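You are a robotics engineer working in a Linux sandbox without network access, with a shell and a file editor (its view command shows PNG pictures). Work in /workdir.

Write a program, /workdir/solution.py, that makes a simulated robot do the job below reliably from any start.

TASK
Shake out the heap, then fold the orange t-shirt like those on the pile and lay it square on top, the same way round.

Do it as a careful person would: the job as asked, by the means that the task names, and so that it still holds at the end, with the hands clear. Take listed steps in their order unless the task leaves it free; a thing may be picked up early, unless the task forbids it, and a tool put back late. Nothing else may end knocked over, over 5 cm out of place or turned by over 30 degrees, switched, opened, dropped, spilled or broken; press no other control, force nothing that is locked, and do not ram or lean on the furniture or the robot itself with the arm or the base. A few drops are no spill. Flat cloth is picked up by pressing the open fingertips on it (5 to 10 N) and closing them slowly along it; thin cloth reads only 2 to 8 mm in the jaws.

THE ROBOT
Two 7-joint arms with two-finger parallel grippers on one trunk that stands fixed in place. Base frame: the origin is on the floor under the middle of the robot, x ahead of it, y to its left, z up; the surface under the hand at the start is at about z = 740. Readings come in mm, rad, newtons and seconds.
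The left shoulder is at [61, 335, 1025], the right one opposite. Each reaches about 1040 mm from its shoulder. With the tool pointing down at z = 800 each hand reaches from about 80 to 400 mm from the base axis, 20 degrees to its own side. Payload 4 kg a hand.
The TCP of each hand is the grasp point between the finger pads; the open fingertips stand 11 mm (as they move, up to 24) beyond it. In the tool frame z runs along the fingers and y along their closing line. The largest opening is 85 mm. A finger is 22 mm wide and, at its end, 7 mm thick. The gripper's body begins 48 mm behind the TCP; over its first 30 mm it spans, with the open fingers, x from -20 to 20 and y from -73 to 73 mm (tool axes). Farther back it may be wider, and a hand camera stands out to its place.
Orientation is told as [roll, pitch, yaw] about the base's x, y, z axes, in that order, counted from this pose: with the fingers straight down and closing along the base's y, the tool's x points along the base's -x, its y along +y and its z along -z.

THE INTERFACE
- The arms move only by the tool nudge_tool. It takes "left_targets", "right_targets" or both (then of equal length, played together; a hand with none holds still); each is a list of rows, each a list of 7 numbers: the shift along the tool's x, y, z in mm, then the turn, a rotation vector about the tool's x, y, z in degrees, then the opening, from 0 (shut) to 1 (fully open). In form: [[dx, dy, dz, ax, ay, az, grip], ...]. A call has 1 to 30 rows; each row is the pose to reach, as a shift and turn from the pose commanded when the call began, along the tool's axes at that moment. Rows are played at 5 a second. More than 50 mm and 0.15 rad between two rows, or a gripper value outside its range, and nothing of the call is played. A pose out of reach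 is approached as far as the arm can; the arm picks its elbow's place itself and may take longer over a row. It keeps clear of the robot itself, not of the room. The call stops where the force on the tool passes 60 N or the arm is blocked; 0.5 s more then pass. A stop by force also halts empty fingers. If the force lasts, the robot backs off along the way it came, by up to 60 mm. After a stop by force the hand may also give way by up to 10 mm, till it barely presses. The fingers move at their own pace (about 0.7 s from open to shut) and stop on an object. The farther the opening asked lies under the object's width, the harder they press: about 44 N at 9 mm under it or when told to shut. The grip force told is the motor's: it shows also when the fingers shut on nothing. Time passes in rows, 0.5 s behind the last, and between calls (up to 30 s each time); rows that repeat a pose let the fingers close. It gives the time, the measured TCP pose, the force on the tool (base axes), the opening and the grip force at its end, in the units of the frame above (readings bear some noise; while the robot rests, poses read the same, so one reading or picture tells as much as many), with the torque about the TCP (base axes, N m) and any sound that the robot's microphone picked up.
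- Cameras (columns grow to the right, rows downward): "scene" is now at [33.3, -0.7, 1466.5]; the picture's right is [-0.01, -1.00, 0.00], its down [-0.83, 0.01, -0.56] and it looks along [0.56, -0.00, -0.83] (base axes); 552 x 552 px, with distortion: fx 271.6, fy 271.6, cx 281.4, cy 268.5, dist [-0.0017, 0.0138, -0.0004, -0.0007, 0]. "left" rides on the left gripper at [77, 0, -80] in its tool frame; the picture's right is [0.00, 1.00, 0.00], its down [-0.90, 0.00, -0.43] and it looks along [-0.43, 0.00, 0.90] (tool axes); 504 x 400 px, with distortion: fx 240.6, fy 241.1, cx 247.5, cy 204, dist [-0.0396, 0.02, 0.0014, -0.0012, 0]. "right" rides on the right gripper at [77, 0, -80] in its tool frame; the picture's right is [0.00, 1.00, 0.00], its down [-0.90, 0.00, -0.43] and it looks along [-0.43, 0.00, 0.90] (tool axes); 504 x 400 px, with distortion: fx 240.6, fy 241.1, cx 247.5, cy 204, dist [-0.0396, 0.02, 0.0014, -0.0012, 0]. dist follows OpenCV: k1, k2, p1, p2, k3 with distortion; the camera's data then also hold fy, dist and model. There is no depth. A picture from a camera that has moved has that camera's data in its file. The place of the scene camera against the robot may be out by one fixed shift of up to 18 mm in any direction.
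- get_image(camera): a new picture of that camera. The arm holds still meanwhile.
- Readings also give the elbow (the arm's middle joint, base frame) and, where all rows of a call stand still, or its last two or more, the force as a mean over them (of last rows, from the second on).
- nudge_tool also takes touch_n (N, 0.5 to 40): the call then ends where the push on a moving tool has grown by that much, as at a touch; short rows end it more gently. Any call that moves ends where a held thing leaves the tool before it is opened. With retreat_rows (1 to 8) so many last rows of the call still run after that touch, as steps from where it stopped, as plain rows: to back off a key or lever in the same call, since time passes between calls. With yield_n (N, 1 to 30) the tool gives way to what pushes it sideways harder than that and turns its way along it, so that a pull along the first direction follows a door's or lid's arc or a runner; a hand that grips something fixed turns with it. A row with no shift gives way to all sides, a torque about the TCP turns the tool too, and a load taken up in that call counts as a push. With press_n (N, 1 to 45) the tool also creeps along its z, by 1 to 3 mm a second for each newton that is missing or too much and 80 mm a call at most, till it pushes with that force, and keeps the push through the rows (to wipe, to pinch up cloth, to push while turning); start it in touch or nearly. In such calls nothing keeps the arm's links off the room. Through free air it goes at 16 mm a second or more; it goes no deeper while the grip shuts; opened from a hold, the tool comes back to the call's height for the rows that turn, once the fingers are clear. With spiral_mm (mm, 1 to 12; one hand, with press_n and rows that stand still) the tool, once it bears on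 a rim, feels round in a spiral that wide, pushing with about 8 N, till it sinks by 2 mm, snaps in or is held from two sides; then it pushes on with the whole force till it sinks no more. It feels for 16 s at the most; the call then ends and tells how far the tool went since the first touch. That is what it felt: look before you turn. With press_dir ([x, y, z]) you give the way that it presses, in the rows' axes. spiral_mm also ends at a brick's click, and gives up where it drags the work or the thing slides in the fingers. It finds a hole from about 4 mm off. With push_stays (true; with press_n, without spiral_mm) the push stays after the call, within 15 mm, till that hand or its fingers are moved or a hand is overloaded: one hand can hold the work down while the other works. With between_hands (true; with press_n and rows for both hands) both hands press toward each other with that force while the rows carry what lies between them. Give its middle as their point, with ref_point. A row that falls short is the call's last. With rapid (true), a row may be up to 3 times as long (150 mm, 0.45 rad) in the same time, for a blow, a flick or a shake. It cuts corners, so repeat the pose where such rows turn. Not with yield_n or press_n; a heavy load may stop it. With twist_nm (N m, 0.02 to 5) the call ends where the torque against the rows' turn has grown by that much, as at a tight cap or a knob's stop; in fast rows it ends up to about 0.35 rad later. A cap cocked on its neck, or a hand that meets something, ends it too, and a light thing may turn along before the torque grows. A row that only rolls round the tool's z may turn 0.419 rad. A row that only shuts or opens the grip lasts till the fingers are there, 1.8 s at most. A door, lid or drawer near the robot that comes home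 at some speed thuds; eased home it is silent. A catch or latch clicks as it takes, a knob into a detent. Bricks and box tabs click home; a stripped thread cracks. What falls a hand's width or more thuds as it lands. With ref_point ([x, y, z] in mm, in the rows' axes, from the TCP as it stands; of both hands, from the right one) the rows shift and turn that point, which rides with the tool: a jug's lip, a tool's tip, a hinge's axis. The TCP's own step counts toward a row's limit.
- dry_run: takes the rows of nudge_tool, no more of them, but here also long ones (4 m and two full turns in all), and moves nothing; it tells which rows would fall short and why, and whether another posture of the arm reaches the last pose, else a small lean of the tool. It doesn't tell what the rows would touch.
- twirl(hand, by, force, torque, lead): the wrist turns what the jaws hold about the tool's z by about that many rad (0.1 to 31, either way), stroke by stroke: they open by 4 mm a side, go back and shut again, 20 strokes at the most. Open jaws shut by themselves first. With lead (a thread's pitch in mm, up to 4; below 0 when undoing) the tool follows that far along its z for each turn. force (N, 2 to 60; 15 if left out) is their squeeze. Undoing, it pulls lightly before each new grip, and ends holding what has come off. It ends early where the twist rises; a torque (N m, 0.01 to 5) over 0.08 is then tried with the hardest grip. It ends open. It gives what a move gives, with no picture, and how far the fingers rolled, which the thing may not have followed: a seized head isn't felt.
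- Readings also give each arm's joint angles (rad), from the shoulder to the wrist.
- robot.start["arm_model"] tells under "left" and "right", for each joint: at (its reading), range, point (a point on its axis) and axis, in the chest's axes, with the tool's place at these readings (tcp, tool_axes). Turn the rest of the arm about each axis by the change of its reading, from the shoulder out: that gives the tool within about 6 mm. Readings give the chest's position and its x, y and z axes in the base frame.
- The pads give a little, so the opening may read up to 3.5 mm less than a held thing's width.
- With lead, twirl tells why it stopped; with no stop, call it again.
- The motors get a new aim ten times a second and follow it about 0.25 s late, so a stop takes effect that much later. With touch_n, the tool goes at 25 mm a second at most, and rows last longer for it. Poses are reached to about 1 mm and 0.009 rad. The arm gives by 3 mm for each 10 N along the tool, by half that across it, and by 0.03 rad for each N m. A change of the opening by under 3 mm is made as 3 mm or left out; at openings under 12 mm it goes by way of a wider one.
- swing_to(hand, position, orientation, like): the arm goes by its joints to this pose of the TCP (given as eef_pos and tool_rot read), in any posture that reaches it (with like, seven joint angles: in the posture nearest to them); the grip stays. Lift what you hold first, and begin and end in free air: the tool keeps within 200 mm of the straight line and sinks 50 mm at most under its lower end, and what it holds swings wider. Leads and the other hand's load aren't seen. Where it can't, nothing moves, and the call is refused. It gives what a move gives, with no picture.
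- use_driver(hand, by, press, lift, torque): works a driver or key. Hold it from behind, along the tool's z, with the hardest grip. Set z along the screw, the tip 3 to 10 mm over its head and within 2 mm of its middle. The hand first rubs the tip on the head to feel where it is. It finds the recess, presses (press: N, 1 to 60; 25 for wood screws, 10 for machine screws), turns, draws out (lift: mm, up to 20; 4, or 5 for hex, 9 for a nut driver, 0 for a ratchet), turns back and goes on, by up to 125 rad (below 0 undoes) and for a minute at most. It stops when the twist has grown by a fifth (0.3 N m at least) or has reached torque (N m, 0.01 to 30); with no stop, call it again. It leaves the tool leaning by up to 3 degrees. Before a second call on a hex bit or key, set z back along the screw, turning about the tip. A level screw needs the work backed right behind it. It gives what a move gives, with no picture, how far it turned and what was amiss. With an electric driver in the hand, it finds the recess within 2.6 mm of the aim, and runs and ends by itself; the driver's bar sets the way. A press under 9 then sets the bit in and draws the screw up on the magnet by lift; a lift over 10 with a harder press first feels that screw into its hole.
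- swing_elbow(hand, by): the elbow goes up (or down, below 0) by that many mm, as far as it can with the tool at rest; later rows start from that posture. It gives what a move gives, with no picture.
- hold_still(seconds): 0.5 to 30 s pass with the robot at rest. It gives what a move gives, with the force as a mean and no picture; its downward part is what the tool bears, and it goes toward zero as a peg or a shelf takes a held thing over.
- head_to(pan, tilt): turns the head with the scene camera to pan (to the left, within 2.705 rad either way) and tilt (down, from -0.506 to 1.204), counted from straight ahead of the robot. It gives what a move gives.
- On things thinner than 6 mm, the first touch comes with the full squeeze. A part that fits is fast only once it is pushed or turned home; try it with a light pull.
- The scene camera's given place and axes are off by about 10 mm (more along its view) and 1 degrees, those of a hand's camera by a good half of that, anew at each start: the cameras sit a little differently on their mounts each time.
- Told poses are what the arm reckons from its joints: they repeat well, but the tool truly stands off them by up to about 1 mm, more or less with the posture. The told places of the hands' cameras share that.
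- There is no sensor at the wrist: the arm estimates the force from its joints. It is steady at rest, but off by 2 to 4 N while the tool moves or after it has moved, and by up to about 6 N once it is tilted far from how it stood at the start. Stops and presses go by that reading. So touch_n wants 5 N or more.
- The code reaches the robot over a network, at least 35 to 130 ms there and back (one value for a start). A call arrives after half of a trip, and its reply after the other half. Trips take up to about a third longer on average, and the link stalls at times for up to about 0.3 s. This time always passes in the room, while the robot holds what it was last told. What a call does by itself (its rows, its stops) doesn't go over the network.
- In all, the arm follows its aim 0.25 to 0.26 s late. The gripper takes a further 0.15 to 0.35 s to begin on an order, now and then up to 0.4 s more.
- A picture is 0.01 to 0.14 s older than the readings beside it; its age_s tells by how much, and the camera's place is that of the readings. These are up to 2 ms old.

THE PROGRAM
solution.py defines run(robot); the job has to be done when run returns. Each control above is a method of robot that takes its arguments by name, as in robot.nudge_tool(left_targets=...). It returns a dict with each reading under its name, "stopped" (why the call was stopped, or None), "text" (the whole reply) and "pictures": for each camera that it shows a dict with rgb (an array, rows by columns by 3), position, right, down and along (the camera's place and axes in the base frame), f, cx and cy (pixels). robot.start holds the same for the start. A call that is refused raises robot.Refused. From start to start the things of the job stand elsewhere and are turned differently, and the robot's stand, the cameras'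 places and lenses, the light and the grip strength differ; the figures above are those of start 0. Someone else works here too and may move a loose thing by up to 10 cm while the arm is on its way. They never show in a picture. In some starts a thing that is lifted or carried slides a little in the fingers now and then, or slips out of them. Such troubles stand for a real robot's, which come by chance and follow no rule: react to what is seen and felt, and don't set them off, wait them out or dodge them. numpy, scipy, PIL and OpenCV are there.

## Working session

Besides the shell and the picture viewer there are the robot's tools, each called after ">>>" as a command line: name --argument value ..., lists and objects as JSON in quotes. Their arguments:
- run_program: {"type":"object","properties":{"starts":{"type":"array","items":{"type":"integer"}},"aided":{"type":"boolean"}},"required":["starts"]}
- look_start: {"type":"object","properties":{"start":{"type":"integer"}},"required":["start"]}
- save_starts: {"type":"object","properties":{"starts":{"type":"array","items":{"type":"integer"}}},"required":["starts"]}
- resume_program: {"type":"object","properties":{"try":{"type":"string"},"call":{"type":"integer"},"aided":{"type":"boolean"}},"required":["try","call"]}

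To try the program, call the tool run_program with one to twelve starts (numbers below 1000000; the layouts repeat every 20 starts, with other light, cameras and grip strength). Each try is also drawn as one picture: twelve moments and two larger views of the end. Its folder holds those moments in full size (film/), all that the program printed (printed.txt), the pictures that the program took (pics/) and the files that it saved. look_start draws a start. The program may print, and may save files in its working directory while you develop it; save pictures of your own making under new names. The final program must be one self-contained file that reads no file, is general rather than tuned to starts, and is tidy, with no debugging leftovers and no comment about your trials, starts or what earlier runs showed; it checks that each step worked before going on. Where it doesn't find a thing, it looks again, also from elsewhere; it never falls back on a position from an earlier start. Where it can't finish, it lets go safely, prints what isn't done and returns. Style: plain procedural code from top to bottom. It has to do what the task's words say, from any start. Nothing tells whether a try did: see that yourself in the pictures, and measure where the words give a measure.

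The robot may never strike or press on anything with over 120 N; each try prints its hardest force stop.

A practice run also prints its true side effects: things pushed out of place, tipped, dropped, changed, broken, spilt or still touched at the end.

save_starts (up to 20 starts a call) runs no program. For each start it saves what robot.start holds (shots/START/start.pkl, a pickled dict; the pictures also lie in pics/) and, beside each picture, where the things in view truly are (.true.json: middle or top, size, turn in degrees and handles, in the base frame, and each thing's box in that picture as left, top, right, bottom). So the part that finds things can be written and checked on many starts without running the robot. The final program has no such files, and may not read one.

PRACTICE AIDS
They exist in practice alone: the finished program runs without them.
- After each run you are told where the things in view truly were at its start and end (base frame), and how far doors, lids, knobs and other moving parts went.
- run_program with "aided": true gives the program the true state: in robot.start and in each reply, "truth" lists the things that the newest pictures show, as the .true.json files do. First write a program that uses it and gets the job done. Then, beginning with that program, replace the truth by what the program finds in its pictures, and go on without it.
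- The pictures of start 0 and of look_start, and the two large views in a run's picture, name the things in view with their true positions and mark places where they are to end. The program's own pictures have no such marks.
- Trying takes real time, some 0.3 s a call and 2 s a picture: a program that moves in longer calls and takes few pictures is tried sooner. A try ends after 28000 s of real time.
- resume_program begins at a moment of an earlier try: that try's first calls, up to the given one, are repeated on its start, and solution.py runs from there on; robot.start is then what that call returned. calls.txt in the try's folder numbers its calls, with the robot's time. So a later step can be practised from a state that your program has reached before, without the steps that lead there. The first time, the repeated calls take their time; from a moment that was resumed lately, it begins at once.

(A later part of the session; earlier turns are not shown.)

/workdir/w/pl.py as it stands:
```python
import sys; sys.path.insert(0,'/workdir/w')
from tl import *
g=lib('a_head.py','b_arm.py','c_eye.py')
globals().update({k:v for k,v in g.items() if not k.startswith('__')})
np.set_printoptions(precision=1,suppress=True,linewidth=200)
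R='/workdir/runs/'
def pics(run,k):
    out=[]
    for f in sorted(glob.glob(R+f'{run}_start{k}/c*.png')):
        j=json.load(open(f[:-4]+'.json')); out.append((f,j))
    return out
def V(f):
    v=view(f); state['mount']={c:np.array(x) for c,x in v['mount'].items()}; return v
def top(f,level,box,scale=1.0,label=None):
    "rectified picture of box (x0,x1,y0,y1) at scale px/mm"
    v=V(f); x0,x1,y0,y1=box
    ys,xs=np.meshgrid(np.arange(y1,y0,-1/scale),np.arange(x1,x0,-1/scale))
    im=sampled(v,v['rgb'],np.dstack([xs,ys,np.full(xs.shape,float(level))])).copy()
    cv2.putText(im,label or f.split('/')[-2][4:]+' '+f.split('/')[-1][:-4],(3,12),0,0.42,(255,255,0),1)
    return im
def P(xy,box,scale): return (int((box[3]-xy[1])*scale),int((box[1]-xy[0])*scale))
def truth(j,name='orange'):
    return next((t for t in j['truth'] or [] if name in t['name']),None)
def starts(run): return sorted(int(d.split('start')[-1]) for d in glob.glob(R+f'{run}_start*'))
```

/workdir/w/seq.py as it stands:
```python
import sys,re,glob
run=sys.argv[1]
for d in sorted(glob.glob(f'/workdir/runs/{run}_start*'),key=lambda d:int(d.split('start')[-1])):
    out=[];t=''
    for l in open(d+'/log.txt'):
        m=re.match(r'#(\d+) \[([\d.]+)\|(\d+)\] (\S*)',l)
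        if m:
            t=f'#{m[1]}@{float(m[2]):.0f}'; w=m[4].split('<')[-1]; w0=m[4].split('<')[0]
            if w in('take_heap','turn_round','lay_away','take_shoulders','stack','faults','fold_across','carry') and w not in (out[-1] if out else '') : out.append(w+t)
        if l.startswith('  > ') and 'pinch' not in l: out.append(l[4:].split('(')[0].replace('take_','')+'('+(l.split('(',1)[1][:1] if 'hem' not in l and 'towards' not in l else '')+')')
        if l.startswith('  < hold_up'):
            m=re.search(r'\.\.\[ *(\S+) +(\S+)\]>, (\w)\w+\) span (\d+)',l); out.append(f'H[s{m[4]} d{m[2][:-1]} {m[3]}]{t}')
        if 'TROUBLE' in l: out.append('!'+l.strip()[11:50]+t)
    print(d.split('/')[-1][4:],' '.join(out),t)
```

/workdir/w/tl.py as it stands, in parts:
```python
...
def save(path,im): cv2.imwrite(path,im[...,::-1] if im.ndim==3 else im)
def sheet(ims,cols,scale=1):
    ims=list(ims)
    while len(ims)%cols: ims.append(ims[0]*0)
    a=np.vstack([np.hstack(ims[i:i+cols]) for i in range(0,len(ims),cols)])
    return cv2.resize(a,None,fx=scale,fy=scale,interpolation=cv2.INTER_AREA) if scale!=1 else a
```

>>> run_program --starts '[0,1,2,3,4,5,6,7,8,10,11,19]' --aided true

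```text
start 0: the program ran to its end; ended at 183 s after 89 calls; force stops 0; side effects: none; picture: runs/009_start0/film.png
truly, at the start (base frame, mm): orange t-shirt middle [453.0, -55.0, 784.0], its own corners (two of the hem, then the upper outer ends) [[547.0, -47.0, 743.0], [443.0, -73.0, 742.0], [534.0, 71.0, 752.0], [522.0, -114.0, 741.0]], the middle of its top edge [344.0, -23.0, 744.0], 12% lying open; folded teal t-shirt middle [468.0, -407.0, 769.0], turned -81.0 degrees; folded black t-shirt middle [481.0, -391.0, 749.0], turned -84.0 degrees
truly, at the end (base frame, mm): orange t-shirt middle [536.0, 46.0, 748.0], its own corners (two of the hem, then the upper outer ends) [[881.0, 145.0, 751.0], [889.0, 5.0, 764.0], [361.0, -110.0, 741.0], [347.0, 59.0, 762.0]], the middle of its top edge [233.0, 59.0, 742.0], 54% lying open
variant 0 G edge True
Not done: a side fold is crooked

start 1: the program ran to its end; ended at 251 s after 134 calls; force stops 0; side effects: none; picture: runs/009_start1/film.png
truly, at the start (base frame, mm): orange t-shirt middle [454.0, -54.0, 784.0], its own corners (two of the hem, then the upper outer ends) [[547.0, -47.0, 743.0], [443.0, -73.0, 742.0], [534.0, 71.0, 752.0], [522.0, -114.0, 741.0]], the middle of its top edge [344.0, -23.0, 744.0], 12% lying open; folded teal t-shirt middle [409.0, -481.0, 769.0], turned -98.0 degrees; folded black t-shirt middle [425.0, -481.0, 749.0], turned -101.0 degrees; screen spray middle [290.0, 456.0, 795.0], turned -90.0 degrees
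truly, at the end (base frame, mm): orange t-shirt middle [358.0, -464.0, 790.0], its own corners (two of the hem, then the upper outer ends) [[498.0, -348.0, 765.0], [394.0, -660.0, 742.0], [499.0, -538.0, 795.0], [428.0, -420.0, 792.0]], the middle of its top edge [535.0, -410.0, 781.0], 32% lying open; folded teal t-shirt middle [409.0, -481.0, 769.0], turned -98.0 degrees; folded black t-shirt middle [425.0, -481.0, 749.0], turned -101.0 degrees
variant 1 G across False
overhang [-12.   51.   39.5  52.5] fill 0.64 printed True
overhang [-12.   50.8  40.3  51. ] fill 0.64 printed True
Not done: it does not match the edges of the pile

start 2: the program ran to its end; ended at 250 s after 125 calls; force stops 0; side effects: none; picture: runs/009_start2/film.png
truly, at the start (base frame, mm): orange t-shirt middle [454.0, -54.0, 784.0], its own corners (two of the hem, then the upper outer ends) [[547.0, -47.0, 743.0], [443.0, -73.0, 742.0], [534.0, 71.0, 752.0], [522.0, -114.0, 741.0]], the middle of its top edge [344.0, -23.0, 744.0], 12% lying open; folded teal t-shirt middle [423.0, -502.0, 769.0], turned -99.0 degrees; folded black t-shirt middle [439.0, -501.0, 749.0], turned -101.0 degrees
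truly, at the end (base frame, mm): orange t-shirt middle [560.0, 57.0, 748.0], its own corners (two of the hem, then the upper outer ends) [[907.0, 178.0, 756.0], [905.0, 5.0, 764.0], [364.0, -71.0, 756.0], [409.0, 111.0, 756.0]], the middle of its top edge [258.0, 64.0, 742.0], 53% lying open
variant 2 F edge True
While shaking out: the shirt slipped out of the fingers
Not done: a side fold is crooked

start 3: the program ran to its end; ended at 169 s after 82 calls; force stops 0; side effects: games tee is still touched; picture: runs/009_start3/film.png
truly, at the start (base frame, mm): orange t-shirt middle [454.0, -54.0, 784.0], its own corners (two of the hem, then the upper outer ends) [[547.0, -47.0, 743.0], [443.0, -73.0, 742.0], [534.0, 71.0, 752.0], [522.0, -114.0, 741.0]], the middle of its top edge [344.0, -23.0, 744.0], 12% lying open; folded teal t-shirt middle [493.0, -452.0, 769.0], turned -80.0 degrees; folded black t-shirt middle [507.0, -436.0, 749.0], turned -83.0 degrees
truly, at the end (base frame, mm): orange t-shirt middle [540.0, 32.0, 747.0], its own corners (two of the hem, then the upper outer ends) [[892.0, 155.0, 763.0], [897.0, -155.0, 742.0], [419.0, -167.0, 749.0], [370.0, 71.0, 750.0]], the middle of its top edge [238.0, 72.0, 742.0], 71% lying open; folded black t-shirt middle [507.0, -436.0, 749.0], turned -83.0 degrees; folded teal t-shirt middle [493.0, -452.0, 769.0], turned -80.0 degrees; mailer leaflet middle [864.0, -462.0, 873.0], turned -90.0 degrees
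variant 3 F across False
Not done: a pinch caught no cloth

start 4: the program ran to its end; ended at 242 s after 132 calls; force stops 0; side effects: none; picture: runs/009_start4/film.png
truly, at the start (base frame, mm): orange t-shirt middle [437.0, -9.0, 784.0], its own corners (two of the hem, then the upper outer ends) [[343.0, -17.0, 743.0], [447.0, 9.0, 742.0], [356.0, -135.0, 752.0], [368.0, 50.0, 741.0]], the middle of its top edge [546.0, -41.0, 744.0], 12% lying open; screen spray middle [290.0, 456.0, 795.0], turned -90.0 degrees; putty pot middle [375.0, 483.0, 769.0], turned -90.0 degrees; folded teal t-shirt middle [485.0, -545.0, 769.0], turned -87.0 degrees; folded black t-shirt middle [501.0, -538.0, 749.0], turned -90.0 degrees
truly, at the end (base frame, mm): orange t-shirt middle [479.0, -554.0, 795.0], its own corners (two of the hem, then the upper outer ends) [[607.0, -401.0, 790.0], [594.0, -693.0, 762.0], [576.0, -664.0, 806.0], [543.0, -485.0, 788.0]], the middle of its top edge [647.0, -512.0, 781.0], 29% lying open; folded teal t-shirt middle [485.0, -545.0, 769.0], turned -87.0 degrees; folded black t-shirt middle [501.0, -538.0, 749.0], turned -90.0 degrees
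variant 4 G edge True
overhang [ 4.8 -7.2  8.2 21.7] fill 0.81 printed True
overhang [ 4.8 -7.4  8.9 21.8] fill 0.81 printed True
Not done: it does not match the edges of the pile

start 5: the program ran to its end; ended at 243 s after 133 calls; force stops 0; side effects: none; picture: runs/009_start5/film.png
truly, at the start (base frame, mm): orange t-shirt middle [453.0, -55.0, 784.0], its own corners (two of the hem, then the upper outer ends) [[547.0, -47.0, 743.0], [443.0, -73.0, 742.0], [534.0, 71.0, 752.0], [522.0, -114.0, 741.0]], the middle of its top edge [344.0, -23.0, 744.0], 12% lying open; folded teal t-shirt middle [429.0, -512.0, 769.0], turned -89.0 degrees; folded black t-shirt middle [447.0, -507.0, 749.0], turned -92.0 degrees
truly, at the end (base frame, mm): orange t-shirt middle [436.0, -521.0, 792.0], its own corners (two of the hem, then the upper outer ends) [[571.0, -447.0, 788.0], [566.0, -698.0, 745.0], [502.0, -546.0, 792.0], [475.0, -407.0, 804.0]], the middle of its top edge [618.0, -503.0, 774.0], 30% lying open; folded teal t-shirt middle [429.0, -512.0, 769.0], turned -89.0 degrees; folded black t-shirt middle [447.0, -507.0, 749.0], turned -92.0 degrees
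variant 5 G on False
overhang [ 22.  -33.8   5.1  42.2] fill 0.84 printed True
overhang [ 22.  -28.    5.1  42.2] fill 0.83 printed True
Not done: it does not match the edges of the pile

start 6: the program ran to its end; ended at 183 s after 89 calls; force stops 0; side effects: none; picture: runs/009_start6/film.png
truly, at the start (base frame, mm): orange t-shirt middle [454.0, -54.0, 784.0], its own corners (two of the hem, then the upper outer ends) [[547.0, -47.0, 743.0], [443.0, -73.0, 742.0], [534.0, 71.0, 752.0], [522.0, -114.0, 741.0]], the middle of its top edge [344.0, -23.0, 744.0], 12% lying open; folded teal t-shirt middle [483.0, -487.0, 769.0], turned -78.0 degrees; folded black t-shirt middle [496.0, -473.0, 749.0], turned -81.0 degrees; screen spray middle [290.0, 456.0, 795.0], turned -90.0 degrees; putty pot middle [375.0, 483.0, 769.0], turned -90.0 degrees
truly, at the end (base frame, mm): orange t-shirt middle [536.0, 33.0, 750.0], its own corners (two of the hem, then the upper outer ends) [[885.0, 168.0, 756.0], [883.0, -45.0, 753.0], [392.0, -133.0, 741.0], [373.0, 96.0, 754.0]], the middle of its top edge [235.0, 53.0, 742.0], 55% lying open
variant 6 F on True
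Not done: a side fold is crooked

start 7: the program ran to its end; ended at 178 s after 87 calls; force stops 0; side effects: none; picture: runs/009_start7/film.png
truly, at the start (base frame, mm): orange t-shirt middle [437.0, -9.0, 784.0], its own corners (two of the hem, then the upper outer ends) [[343.0, -17.0, 743.0], [447.0, 9.0, 742.0], [356.0, -134.0, 752.0], [368.0, 50.0, 741.0]], the middle of its top edge [546.0, -41.0, 744.0], 12% lying open; folded teal t-shirt middle [497.0, -506.0, 769.0], turned -96.0 degrees; folded black t-shirt middle [513.0, -508.0, 749.0], turned -99.0 degrees; screen spray middle [290.0, 456.0, 795.0], turned -90.0 degrees; putty pot middle [375.0, 483.0, 769.0], turned -90.0 degrees
truly, at the end (base frame, mm): orange t-shirt middle [555.0, 78.0, 749.0], its own corners (two of the hem, then the upper outer ends) [[902.0, 177.0, 760.0], [901.0, 7.0, 762.0], [391.0, 1.0, 754.0], [367.0, 134.0, 759.0]], the middle of its top edge [249.0, 91.0, 742.0], 52% lying open
variant 7 F edge False
Not done: a side fold is crooked

start 8: the program ran to its end; ended at 254 s after 132 calls; force stops 0; side effects: none; picture: runs/009_start8/film.png
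truly, at the start (base frame, mm): orange t-shirt middle [454.0, -54.0, 784.0], its own corners (two of the hem, then the upper outer ends) [[547.0, -47.0, 743.0], [443.0, -73.0, 742.0], [534.0, 71.0, 752.0], [522.0, -114.0, 741.0]], the middle of its top edge [344.0, -23.0, 744.0], 12% lying open; folded teal t-shirt middle [506.0, -469.0, 769.0], turned -94.0 degrees; folded black t-shirt middle [523.0, -471.0, 749.0], turned -96.0 degrees; putty pot middle [375.0, 483.0, 769.0], turned -90.0 degrees; screen spray middle [290.0, 456.0, 795.0], turned -90.0 degrees; green cloth middle [705.0, 453.0, 758.0], its own corners [[765.0, 550.0, 743.0], [683.0, 481.0, 741.0], [622.0, 349.0, 741.0], [777.0, 475.0, 741.0]], 22% lying open
truly, at the end (base frame, mm): orange t-shirt middle [498.0, -467.0, 795.0], its own corners (two of the hem, then the upper outer ends) [[657.0, -409.0, 785.0], [644.0, -602.0, 794.0], [568.0, -499.0, 792.0], [559.0, -397.0, 813.0]], the middle of its top edge [664.0, -437.0, 783.0], 28% lying open; folded teal t-shirt middle [506.0, -469.0, 769.0], turned -94.0 degrees; folded black t-shirt middle [523.0, -471.0, 749.0], turned -96.0 degrees
variant 8 G edge True
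overhang [ 2.7 -5.4 12.5 25.4] fill 0.81 printed True
overhang [ 2.7 -6.5 12.2 25. ] fill 0.80 printed True
Not done: it does not match the edges of the pile

start 10: the program ran to its end; ended at 250 s after 133 calls; force stops 0; side effects: none; picture: runs/009_start10/film.png
truly, at the start (base frame, mm): orange t-shirt middle [454.0, -54.0, 784.0], its own corners (two of the hem, then the upper outer ends) [[547.0, -47.0, 743.0], [443.0, -73.0, 742.0], [534.0, 71.0, 752.0], [522.0, -114.0, 741.0]], the middle of its top edge [344.0, -23.0, 744.0], 12% lying open; folded teal t-shirt middle [481.0, -508.0, 769.0], turned -89.0 degrees; folded black t-shirt middle [498.0, -503.0, 749.0], turned -91.0 degrees
truly, at the end (base frame, mm): orange t-shirt middle [429.0, -499.0, 794.0], its own corners (two of the hem, then the upper outer ends) [[574.0, -342.0, 755.0], [523.0, -634.0, 781.0], [545.0, -579.0, 784.0], [460.0, -402.0, 790.0]], the middle of its top edge [597.0, -445.0, 781.0], 28% lying open; folded teal t-shirt middle [481.0, -508.0, 769.0], turned -89.0 degrees; folded black t-shirt middle [498.0, -503.0, 749.0], turned -91.0 degrees
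variant 10 G across True
overhang [-23.2  38.7  37.9  13.3] fill 0.59 printed False
overhang [-23.2  36.8  37.9  14. ] fill 0.59 printed False
Not done: its front is not on top; it does not match the edges of the pile

start 11: the program ran to its end; ended at 254 s after 133 calls; force stops 0; side effects: none; picture: runs/009_start11/film.png
truly, at the start (base frame, mm): orange t-shirt middle [454.0, -54.0, 784.0], its own corners (two of the hem, then the upper outer ends) [[547.0, -47.0, 743.0], [443.0, -73.0, 742.0], [534.0, 71.0, 752.0], [522.0, -114.0, 741.0]], the middle of its top edge [344.0, -23.0, 744.0], 12% lying open; folded teal t-shirt middle [450.0, -528.0, 769.0], turned -84.0 degrees; folded black t-shirt middle [465.0, -517.0, 749.0], turned -87.0 degrees
truly, at the end (base frame, mm): orange t-shirt middle [476.0, -522.0, 790.0], its own corners (two of the hem, then the upper outer ends) [[588.0, -436.0, 784.0], [591.0, -618.0, 784.0], [589.0, -574.0, 785.0], [520.0, -462.0, 785.0]], the middle of its top edge [645.0, -469.0, 747.0], 31% lying open; folded teal t-shirt middle [450.0, -528.0, 769.0], turned -84.0 degrees; folded black t-shirt middle [465.0, -517.0, 749.0], turned -87.0 degrees
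variant 11 F across False
overhang [ 35.9 -27.3  35.5  37.5] fill 0.79 printed True
overhang [ 33.9 -25.7  37.3  37.7] fill 0.78 printed True
Not done: it does not match the edges of the pile

start 19: the program ran to its end; ended at 243 s after 132 calls; force stops 0; side effects: none; picture: runs/009_start19/film.png
truly, at the start (base frame, mm): orange t-shirt middle [454.0, -54.0, 784.0], its own corners (two of the hem, then the upper outer ends) [[547.0, -47.0, 743.0], [443.0, -73.0, 742.0], [534.0, 71.0, 752.0], [522.0, -114.0, 741.0]], the middle of its top edge [344.0, -23.0, 744.0], 12% lying open; folded teal t-shirt middle [484.0, -431.0, 769.0], turned -71.0 degrees; folded black t-shirt middle [495.0, -424.0, 749.0], turned -74.0 degrees
truly, at the end (base frame, mm): orange t-shirt middle [477.0, -439.0, 793.0], its own corners (two of the hem, then the upper outer ends) [[584.0, -253.0, 789.0], [681.0, -506.0, 771.0], [533.0, -459.0, 800.0], [501.0, -347.0, 802.0]], the middle of its top edge [624.0, -370.0, 781.0], 28% lying open; folded teal t-shirt middle [484.0, -431.0, 769.0], turned -71.0 degrees; folded black t-shirt middle [495.0, -424.0, 749.0], turned -74.0 degrees
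variant 19 G edge False
overhang [ -0.6 -10.7  21.8  35.3] fill 0.79 printed True
overhang [  0.7 -11.4  21.8  36. ] fill 0.79 printed True
Not done: it does not match the edges of the pile
```

```bash
cd /workdir/w; python3 seq.py 009 | cut -c1-420; cat > tmp/q1.py <<'E'
import sys; sys.path.insert(0,'/workdir/w')
from pl import *
run=sys.argv[1]; ks=[int(a) for a in sys.argv[2:]] or starts(run)
cols=[]
for k in ks:
    S=[f for f,j in pics(run,k) if j['who'][-1:]==['survey'] and 'right' in f]
    W=[j['who'] for f,j in pics(run,k) if j['who'][-1:]==['survey'] and 'right' in f]
    i=max(n for n,w in enumerate(W) if w==['survey'])
    i=[n for n,w in enumerate(W) if w==['survey']]
    S=[f for f,j in pics(run,k) if j['who'][-1:]==['survey'] and 'scene' in f]
    n=len([w for w in W if 'fold_across' in w])
    S=S[len(S)-n-(2 if k==3 and run=='009' else 3):]
    ims=[top(f,745,(190,950,-260,400),0.42) for f in S[:3]]
    while len(ims)<3: ims.append(ims[0]*0)
    cols.append(np.vstack(ims))
save('/workdir/w/tmp/o.png',sheet(cols,6))
E
python3 tmp/q1.py 009
```

```text
start0 take_heap#19@38 lowest(l) H[s779 d502 T]#33@71 apex(r) H[s661 d532 F]#44@96 hem() H[s427 d626 F]#59@129 lay_away#60@132 fold_side(l) fold_side(r) !folded_edge: a side fold is crooked#88@181 #89@183
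start1 take_heap#18@35 lowest(l) H[s758 d486 T]#32@68 apex(r) H[s686 d500 F]#43@92 hem() H[s457 d650 F]#58@125 lay_away#59@128 fold_side(l) fold_side(r) fold_across#90@186 stack#100@205 faults#120@233 #134@251
start2 take_heap#18@34 lowest(l) !take_lowest: the shirt slipped out of t#24@51 take_heap#30@56 lowest(l) H[s753 d434 F]#44@90 lowest(r) H[s777 d410 F]#57@119 lowest(l) H[s780 d496 F]#70@148 apex(l) H[s680 d508 T]#81@171 lay_towards() hem() H[s458 d602 F]#96@200 lay_away#97@202 fold_side(l) fold_side(r) !folded_edge: a side fold is crooked#124@248 #125@250
start3 take_heap#18@33 lowest(l) H[s758 d462 T]#32@67 apex(r) H[s649 d506 F]#43@89 hem() H[s454 d634 F]#58@124 lay_away#59@126 fold_side(l) fold_side(r) !pinch: a pinch caught no cloth#81@167 #82@169
start4 take_heap#18@35 lowest(r) H[s753 d446 F]#32@71 apex(l) H[s659 d502 T]#43@94 lay_towards() hem() H[s459 d586 F]#58@124 lay_away#59@126 fold_side(l) fold_side(r) fold_across#87@177 stack#97@196 faults#117@222 #132@242
start5 take_heap#18@34 lowest(l) H[s733 d508 T]#32@67 apex(r) H[s684 d478 F]#43@92 hem() H[s446 d626 F]#58@125 lay_away#59@127 fold_side(l) fold_side(r) fold_across#88@178 stack#99@198 faults#119@225 #133@243
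start6 take_heap#19@38 lowest(l) H[s780 d512 T]#33@72 apex(r) H[s687 d516 F]#44@96 hem() H[s433 d648 F]#59@131 lay_away#60@134 fold_side(l) fold_side(r) !folded_edge: a side fold is crooked#88@181 #89@183
start7 take_heap#18@36 lowest(r) H[s778 d448 F]#32@72 apex(l) H[s671 d516 T]#43@96 lay_towards() hem() H[s447 d608 F]#58@125 lay_away#59@128 fold_side(l) fold_side(r) !folded_edge: a side fold is crooked#86@176 #87@178
start8 take_heap#18@37 lowest(l) H[s753 d490 T]#32@72 apex(r) H[s674 d508 F]#43@97 hem() H[s440 d696 F]#57@129 lay_away#58@132 fold_side(l) fold_side(r) fold_across#88@187 stack#98@206 faults#118@235 #132@254
start10 take_heap#18@36 lowest(l) H[s761 d484 T]#32@70 apex(r) H[s673 d500 F]#43@93 hem() H[s444 d676 F]#58@127 lay_away#59@130 fold_side(l) fold_side(r) fold_across#89@184 stack#99@204 faults#119@231 #133@249
start11 take_heap#18@36 lowest(l) H[s774 d506 T]#32@71 apex(r) H[s679 d538 F]#43@95 hem() H[s435 d686 F]#57@126 lay_away#58@129 fold_side(l) fold_side(r) fold_across#87@182 stack#98@203 faults#118@231 #133@254
start19 take_heap#18@33 lowest(l) H[s777 d500 T]#32@65 apex(r) H[s675 d498 F]#43@89 hem() H[s437 d660 F]#58@122 lay_away#59@124 fold_side(l) fold_side(r) fold_across#88@177 stack#98@196 faults#118@224 #132@243
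```

View /workdir/w/tmp/o.png

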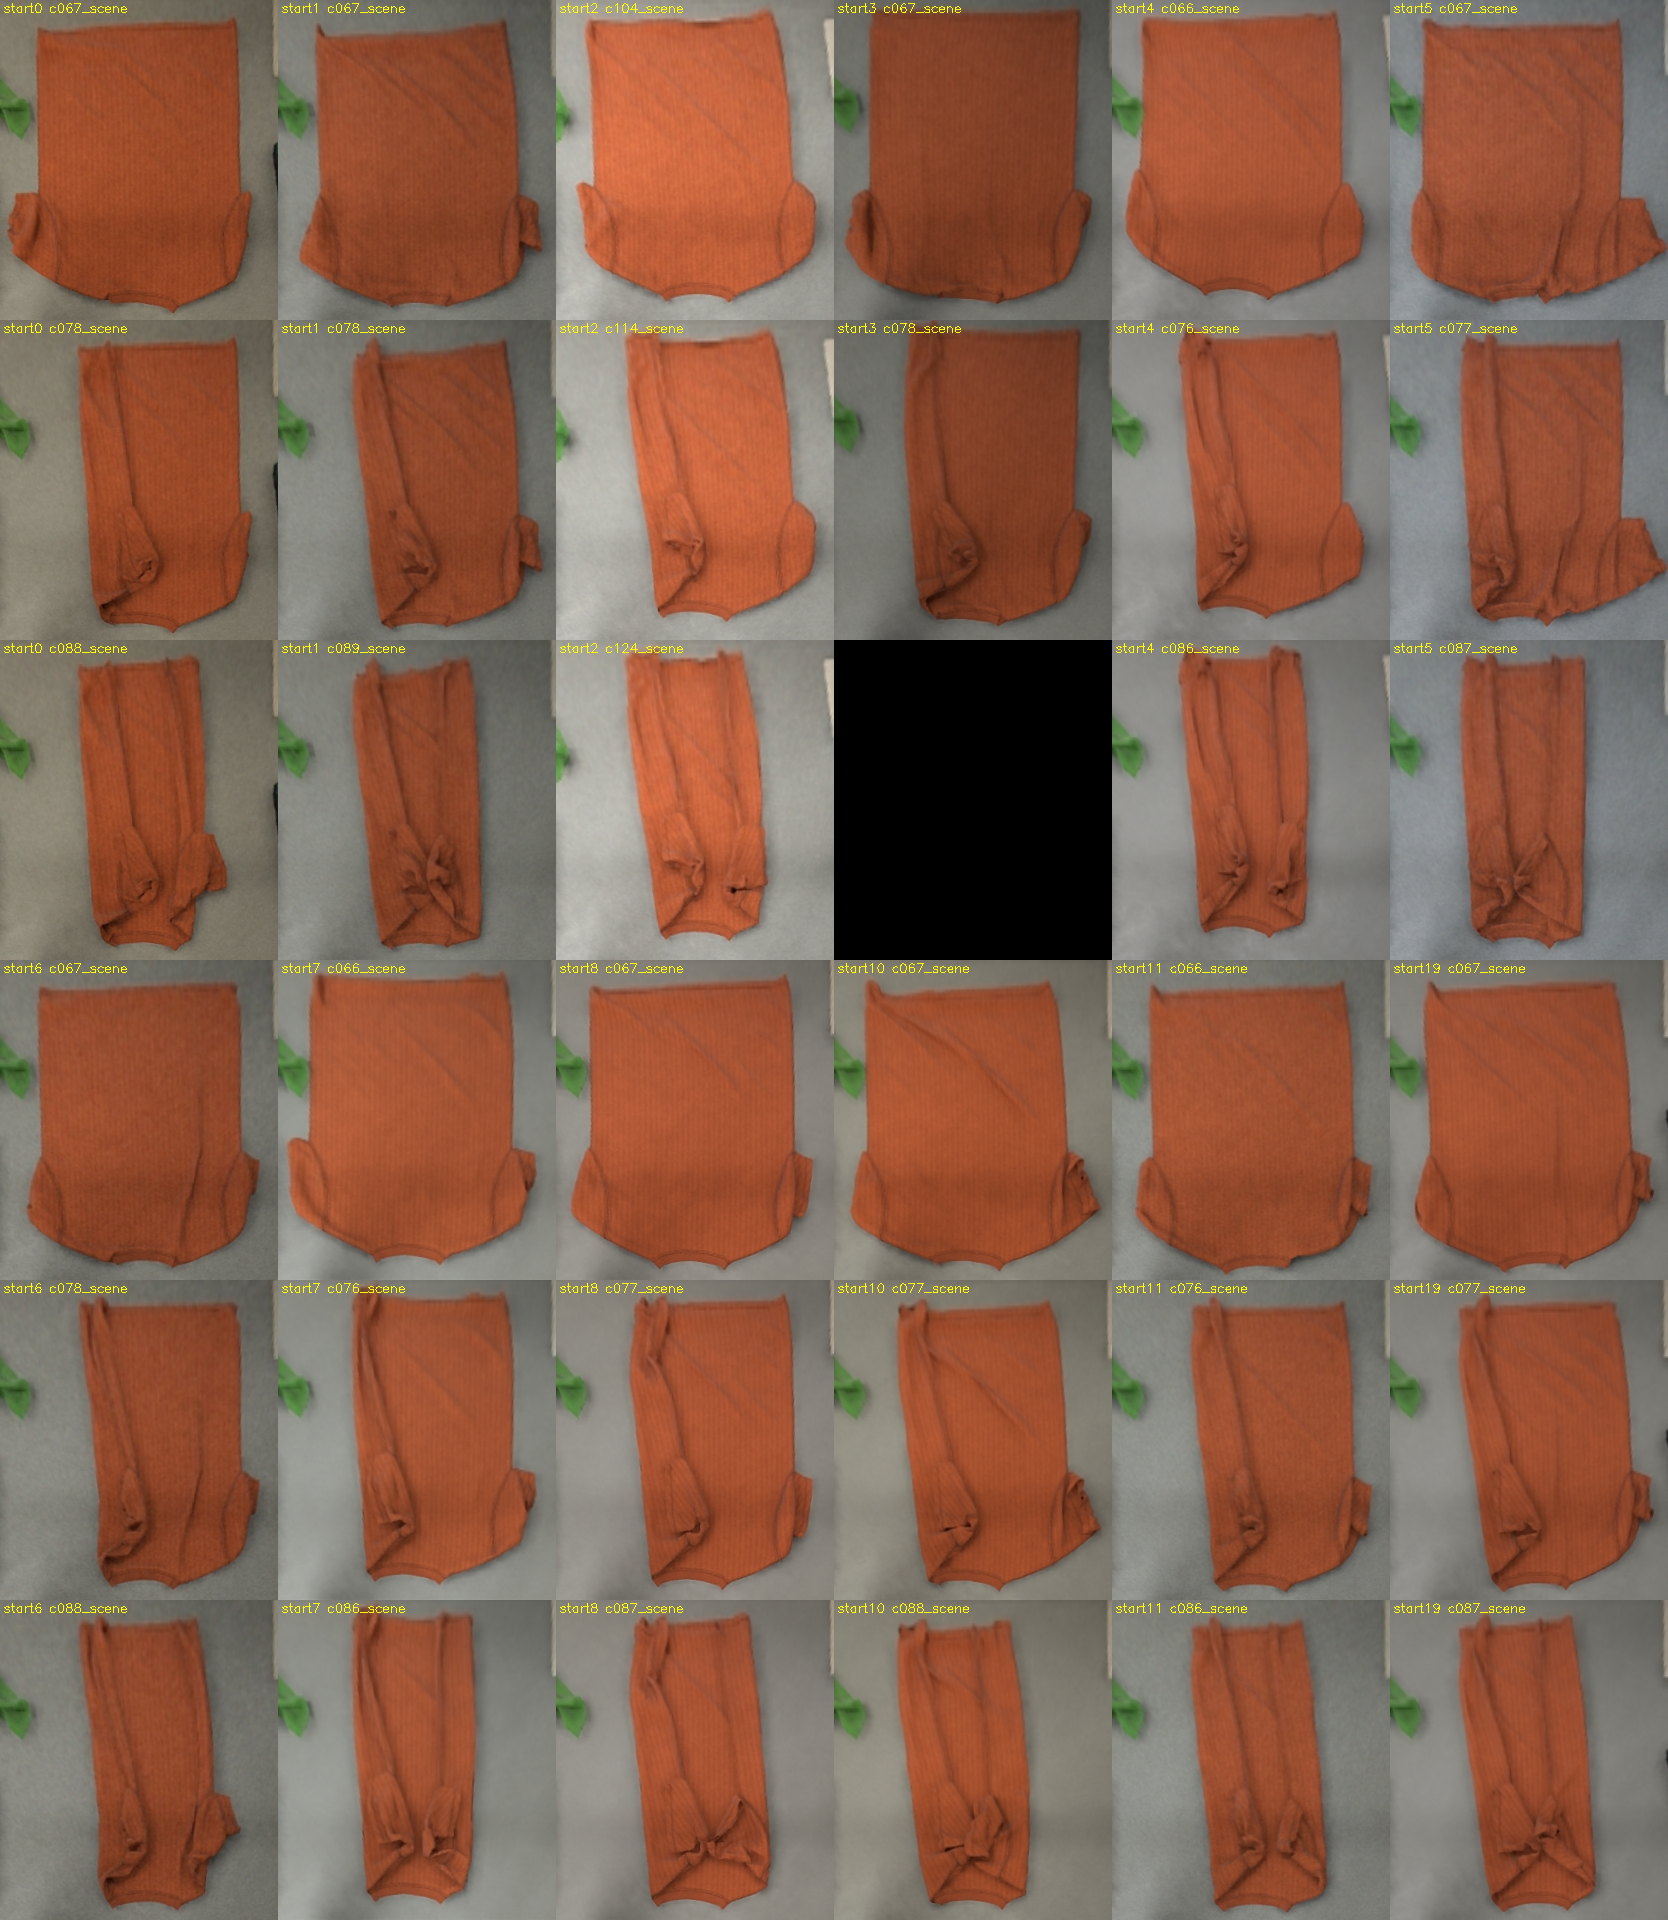

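```bash
cd /workdir/w; cat a_head.py b_arm.py
```

```text
"""Shake out a heaped t-shirt, fold it like those on the pile and lay it on top of them.

Lengths are in mm and angles in degrees, in the robot's base frame. A hand's pose is the vector
[x, y, z, lean towards x, lean towards y, yaw, opening]; at yaw 0 the fingers close along y and
the hand's camera is on the far side. Cloth on the table is handled as an array of the xy points
that it covers.
"""
import cv2
import numpy as np
from scipy.ndimage import binary_fill_holes
from scipy.optimize import least_squares
from scipy.spatial.transform import Rotation

HANDS = LEFT, RIGHT = "left", "right"
CAMERAS = (LEFT, RIGHT, "scene")
SIDE = {LEFT: 1, RIGHT: -1}
OTHER = {LEFT: RIGHT, RIGHT: LEFT}
SHOULDER = {hand: np.array([61.0, 335.0 * SIDE[hand], 1025.0]) for hand in HANDS}
UPPER_ARM, FOREARM, HAND_LENGTH, JAW_TRAVEL = 421.0, 314.0, 310.0, 42.5
FINGERS_DOWN = np.diag([-1.0, 1.0, -1.0])
TABLE = 740.0
CELL, MAP_CORNER, MAP_SIZE = 2.0, np.array([120.0, -800.0]), (440, 730)
SHIRT_WIDTH, SHIRT_LENGTH = 470.0, 630.0

state = {}


class Trouble(Exception):
    """A step did not work."""


def unit(vector):
    vector = np.asarray(vector, float)
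    return vector / max(np.linalg.norm(vector), 1e-9)


def heading(angle):
    return np.array([np.cos(np.radians(angle)), np.sin(np.radians(angle))])


def bearing(vector):
    return np.degrees(np.arctan2(vector[1], vector[0]))


def wrap(angle, period=360):
    return (angle + period / 2) % period - period / 2

# ---------------------------------------------------------------- arms

def tool_axes(pose):
    lean = Rotation.from_rotvec([pose[4], -pose[3], 0], degrees=True)
    return (lean * Rotation.from_euler("z", pose[5] + 180, degrees=True)).as_matrix() @ FINGERS_DOWN


def measured(hand):
    """The pose that the arm reports, without the opening."""
    reading = state["reading"]
    axes = Rotation.from_euler("xyz", reading[hand + "_tool_rot"]).as_matrix() @ FINGERS_DOWN
    lean = np.degrees(np.arccos(np.clip(-axes[2, 2], -1, 1))) * unit(axes[:2, 2])
    upright = Rotation.from_rotvec([-lean[1], lean[0], 0], degrees=True).as_matrix() @ axes
    if hand in state["pose"]:
        about = state["pose"][hand][5]
    else:
        about = -SIDE[hand] * (35 + np.degrees(reading[hand + "_joint angles"][6]))
    return np.array([*reading[hand + "_eef_pos"], *lean, about + wrap(bearing(upright[:, 0]) - about)])


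def azimuth(hand, point):
    return bearing(np.asarray(point[:2]) - SHOULDER[hand][:2])


def lean_range(hand, point):
    """The least and the most that the tool may lean away from its shoulder at a point."""
    leans = np.arange(-40.0, 100.0)
    out = np.linalg.norm(point[:2] - SHOULDER[hand][:2]) - HAND_LENGTH * np.sin(np.radians(leans))
    up = point[2] - SHOULDER[hand][2] + HAND_LENGTH * np.cos(np.radians(leans))
    span = np.hypot(out, up)
    at_wrist = np.arccos(np.clip((span ** 2 + FOREARM ** 2 - UPPER_ARM ** 2) / (2 * span * FOREARM), -1, 1))
    wrist_bend = np.degrees(np.arctan2(up, out) - at_wrist) + 90 - leans
    excess = np.max([span - 705, 262 - span, 5 * (wrist_bend - 106), 0 * span], axis=0)
    good = leans[excess <= excess.min()]
    return good[0], good[-1]


def within_reach(hand, pose):
    """The pose with its lean changed as little as the arm's reach demands."""
    outward = heading(azimuth(hand, pose))
    lean = pose[3:5] @ outward
    pose = pose.copy()
    pose[3:5] += (np.clip(lean, *lean_range(hand, pose[:3])) - lean) * outward
    return pose


def pose_at(hand, point, yaw=None, grip=None, lean=(0, 0)):
    """A reachable pose at a point; yaw and opening stay as they are unless given."""
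    now = state["pose"][hand]
    pose = np.array([*point, *lean, now[5] if yaw is None else yaw, now[6] if grip is None else grip], float)
    return within_reach(hand, pose)


def shifted(hand, by=(0, 0, 0), grip=None):
    now = state["pose"][hand]
    return pose_at(hand, now[:3] + by, grip=grip, lean=now[3:5])


def tip_offset(pose):
    """From the TCP to where the fingers would touch a level surface."""
    axes = tool_axes(pose)
    beyond = 24.5 - 13.5 * pose[6] ** 2.2
    edge = -np.clip(axes[2, 0] * 3, -1, 1) * 11 * axes[:, 0]
    return beyond * axes[:, 2] + edge - [0, 0, abs(axes[2, 1]) * (JAW_TRAVEL * pose[6] + 5)]


def tips(hand):
    return state["pose"][hand][:3] + tip_offset(state["pose"][hand])


def tips_at(hand, point, yaw=None, grip=None, lean=(0, 0)):
    """A reachable pose that has the fingertips, not the TCP, at a point."""
    pose = pose_at(hand, point, yaw, grip, lean)
    pose[:3] -= tip_offset(pose)
    return pose


def span():
    return np.linalg.norm(tips(LEFT) - tips(RIGHT))


def abreast(stops, apart, angle=0):
    """Ways that keep the hands side by side while the point between them visits the stops."""
    return {hand: [tips_at(hand, np.add(stop, [*(SIDE[hand] * apart / 2 * heading(angle + 90)), 0]), angle) for stop in stops]
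            for hand in HANDS}


def joined(*ways):
    return {hand: [pose for way in ways for pose in way[hand]] for hand in ways[0]}


def send(rows, **options):
    """Play rows of poses (hand -> list) and return why the arms stopped early, if they did."""
    stopped = None
    for first in range(0, len(next(iter(rows.values()))), 30):
        targets = {}
        for hand, poses in rows.items():
            start = state["pose"][hand]
            back = tool_axes(start).T
            targets[hand + "_targets"] = [
                np.r_[back @ (pose[:3] - start[:3]), Rotation.from_matrix(back @ tool_axes(pose)).as_rotvec(degrees=True),
                      np.clip(pose[6], 0, 1)].tolist() for pose in poses[first:first + 30]]
        reading = state["reading"] = state["robot"].nudge_tool(**targets, **options)
        stopped = reading["stopped"] or ("out of reach" if "out of reach" in reading["text"] else None)
        for hand, poses in rows.items():
            known = 6 if stopped else 3
            state["pose"][hand] = np.r_[measured(hand)[:known], poses[first:first + 30][-1][known:]]
        state["held"] = [hand for hand in state["held"] if reading[hand + "_opening"] > 0.7]
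        if stopped:
            break
    return stopped


def play(ways, speed, rest=0, **options):
    """Move the hands together through their waypoints (hand -> pose or list of poses)."""
    ways = {hand: np.vstack([state["pose"][hand], way]) for hand, way in ways.items()}
    step = speed / 5
    turn = 7.5 if step <= 48 else 14
    rows = {hand: [] for hand in ways}
    for leg in range(len(next(iter(ways.values()))) - 1):
        fine, effort = {}, 0
        for hand, way in ways.items():
            line = np.linspace(way[leg], way[leg + 1], 21)
            fine[hand] = np.array([line[0]] + [within_reach(hand, pose) for pose in line[1:-1]] + [line[-1]])
            change = np.diff(fine[hand], axis=0)
            rotation = np.linalg.norm(change[:, 3:5], axis=1) + np.abs(change[:, 5])
            effort = np.maximum(effort, np.maximum(np.linalg.norm(change[:, :3], axis=1) / step, rotation / turn))
        clock = np.r_[0, np.cumsum(effort + 1e-6)]
        ticks = np.linspace(0, clock[-1], int(np.ceil(clock[-1])) + 1)[1:]
        for hand in ways:
            rows[hand] += list(np.array([np.interp(ticks, clock, column) for column in fine[hand].T]).T)
    if step > 48:
        options["rapid"] = True
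    return send({hand: poses + poses[-1:] * rest for hand, poses in rows.items()}, **options)


def move(ways, speed=500, rest=0):
    """Like play, but the hands must arrive and still hold what they held."""
    held = list(state["held"])
    stopped = play(ways, speed, rest)
    if stopped == "out of reach":
        goals = {hand: np.atleast_2d(way)[-1] for hand, way in ways.items()}
        play(goals, speed, rest)
        if all(np.linalg.norm(goal[:3] - state["pose"][hand][:3]) < 30 for hand, goal in goals.items()):
            stopped = None
    if state["held"] != held:
        raise Trouble("the shirt slipped out of the fingers")
    if stopped:
        raise Trouble(f"an arm was stopped: {stopped}")


def swing(hand, pose):
    """Go to a pose by the joints, into the posture with the elbow up."""
    direction = np.radians(azimuth(hand, pose))
    like = [-SIDE[hand] * direction, 0.3, 0, 1.5, 0, 1.3, -SIDE[hand] * (np.radians(pose[5]) - direction)]
    orientation = Rotation.from_matrix(tool_axes(pose) @ FINGERS_DOWN).as_euler("xyz")
    state["reading"] = state["robot"].swing_to(hand=hand, position=pose[:3].tolist(), orientation=orientation.tolist(),
                                               like=[float(angle) for angle in like])
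    state["pose"][hand] = pose
    state["pose"][hand] = np.r_[measured(hand), state["reading"][hand + "_opening"] / (2 * JAW_TRAVEL)]


def unwind(hand):
    """Bring an empty arm back into its working posture if its elbow has wandered."""
    if abs(state["reading"][hand + "_joint angles"][2]) > 0.55:
        try:
            swing(hand, state["pose"][hand])
        except state["robot"].Refused:
            print(f"The {hand} arm keeps its posture.")


def pinch_pose(hand, point, yaw, width, lean=0):
    """Open fingertips at a point, both equally low: the tool leans only across their closing line."""
    choices = sorted(((other, turn) for other in range(-60, 61, 2) for turn in range(-30, 31, 10)),
                     key=lambda choice: abs(choice[0] - lean) + 0.6 * abs(choice[1]))
    poses = (tips_at(hand, point, yaw + turn, width, other * heading(yaw + turn)) for other, turn in choices)
    return next((pose for pose in poses if abs(pose[3:5] @ heading(pose[5] + 90)) < 0.3), tips_at(hand, point, yaw, width))


def rub(anchors, opening):
    """Press the fingertips down and change their opening. The finger that an anchor points to stays put."""
    rows = {}
    for hand, anchor in anchors.items():
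        start = state["pose"][hand]
        closing, change = heading(start[5] + 90), opening - start[6]
        travel = np.r_[np.copysign(JAW_TRAVEL, closing @ anchor) * -change * closing, 0, 0, 0, 0, change]
        rows[hand] = [start + share * travel for share in (0, 0, 0, 0, 0, 0.25, 0.5, 0.75, 1, 1)]
    down = unit(sum(-tool_axes(state["pose"][hand])[2] for hand in anchors))
    send(rows, press_n=7, press_dir=down.tolist())


def pinch(poses, anchors):
    """Come down on the cloth and gather it between the fingertips."""
    move({hand: [within_reach(hand, pose + [0, 0, height, 0, 0, 0, 0]) for height in (85, 40, 14)] + [pose]
          for hand, pose in poses.items()})
    rub(anchors, 0)
    state["held"] += [hand for hand in poses if 0.7 < state["reading"][hand + "_opening"]]
    if not set(poses) <= set(state["held"]):
        raise Trouble("a pinch caught no cloth")


def unpinch(anchors, opening):
    """Open the fingers on the cloth, which draws the pleat between them flat again."""
    state["held"] = []
    rub(anchors, opening)


def inwards():
    """For each hand, the level direction towards the other."""
    return {hand: unit((tips(OTHER[hand]) - tips(hand))[:2]) for hand in HANDS}


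def let_go(hands, opening=0.5):
    state["held"] = [hand for hand in state["held"] if hand not in hands]
    send({hand: [np.r_[state["pose"][hand][:6], opening]] for hand in hands})
```

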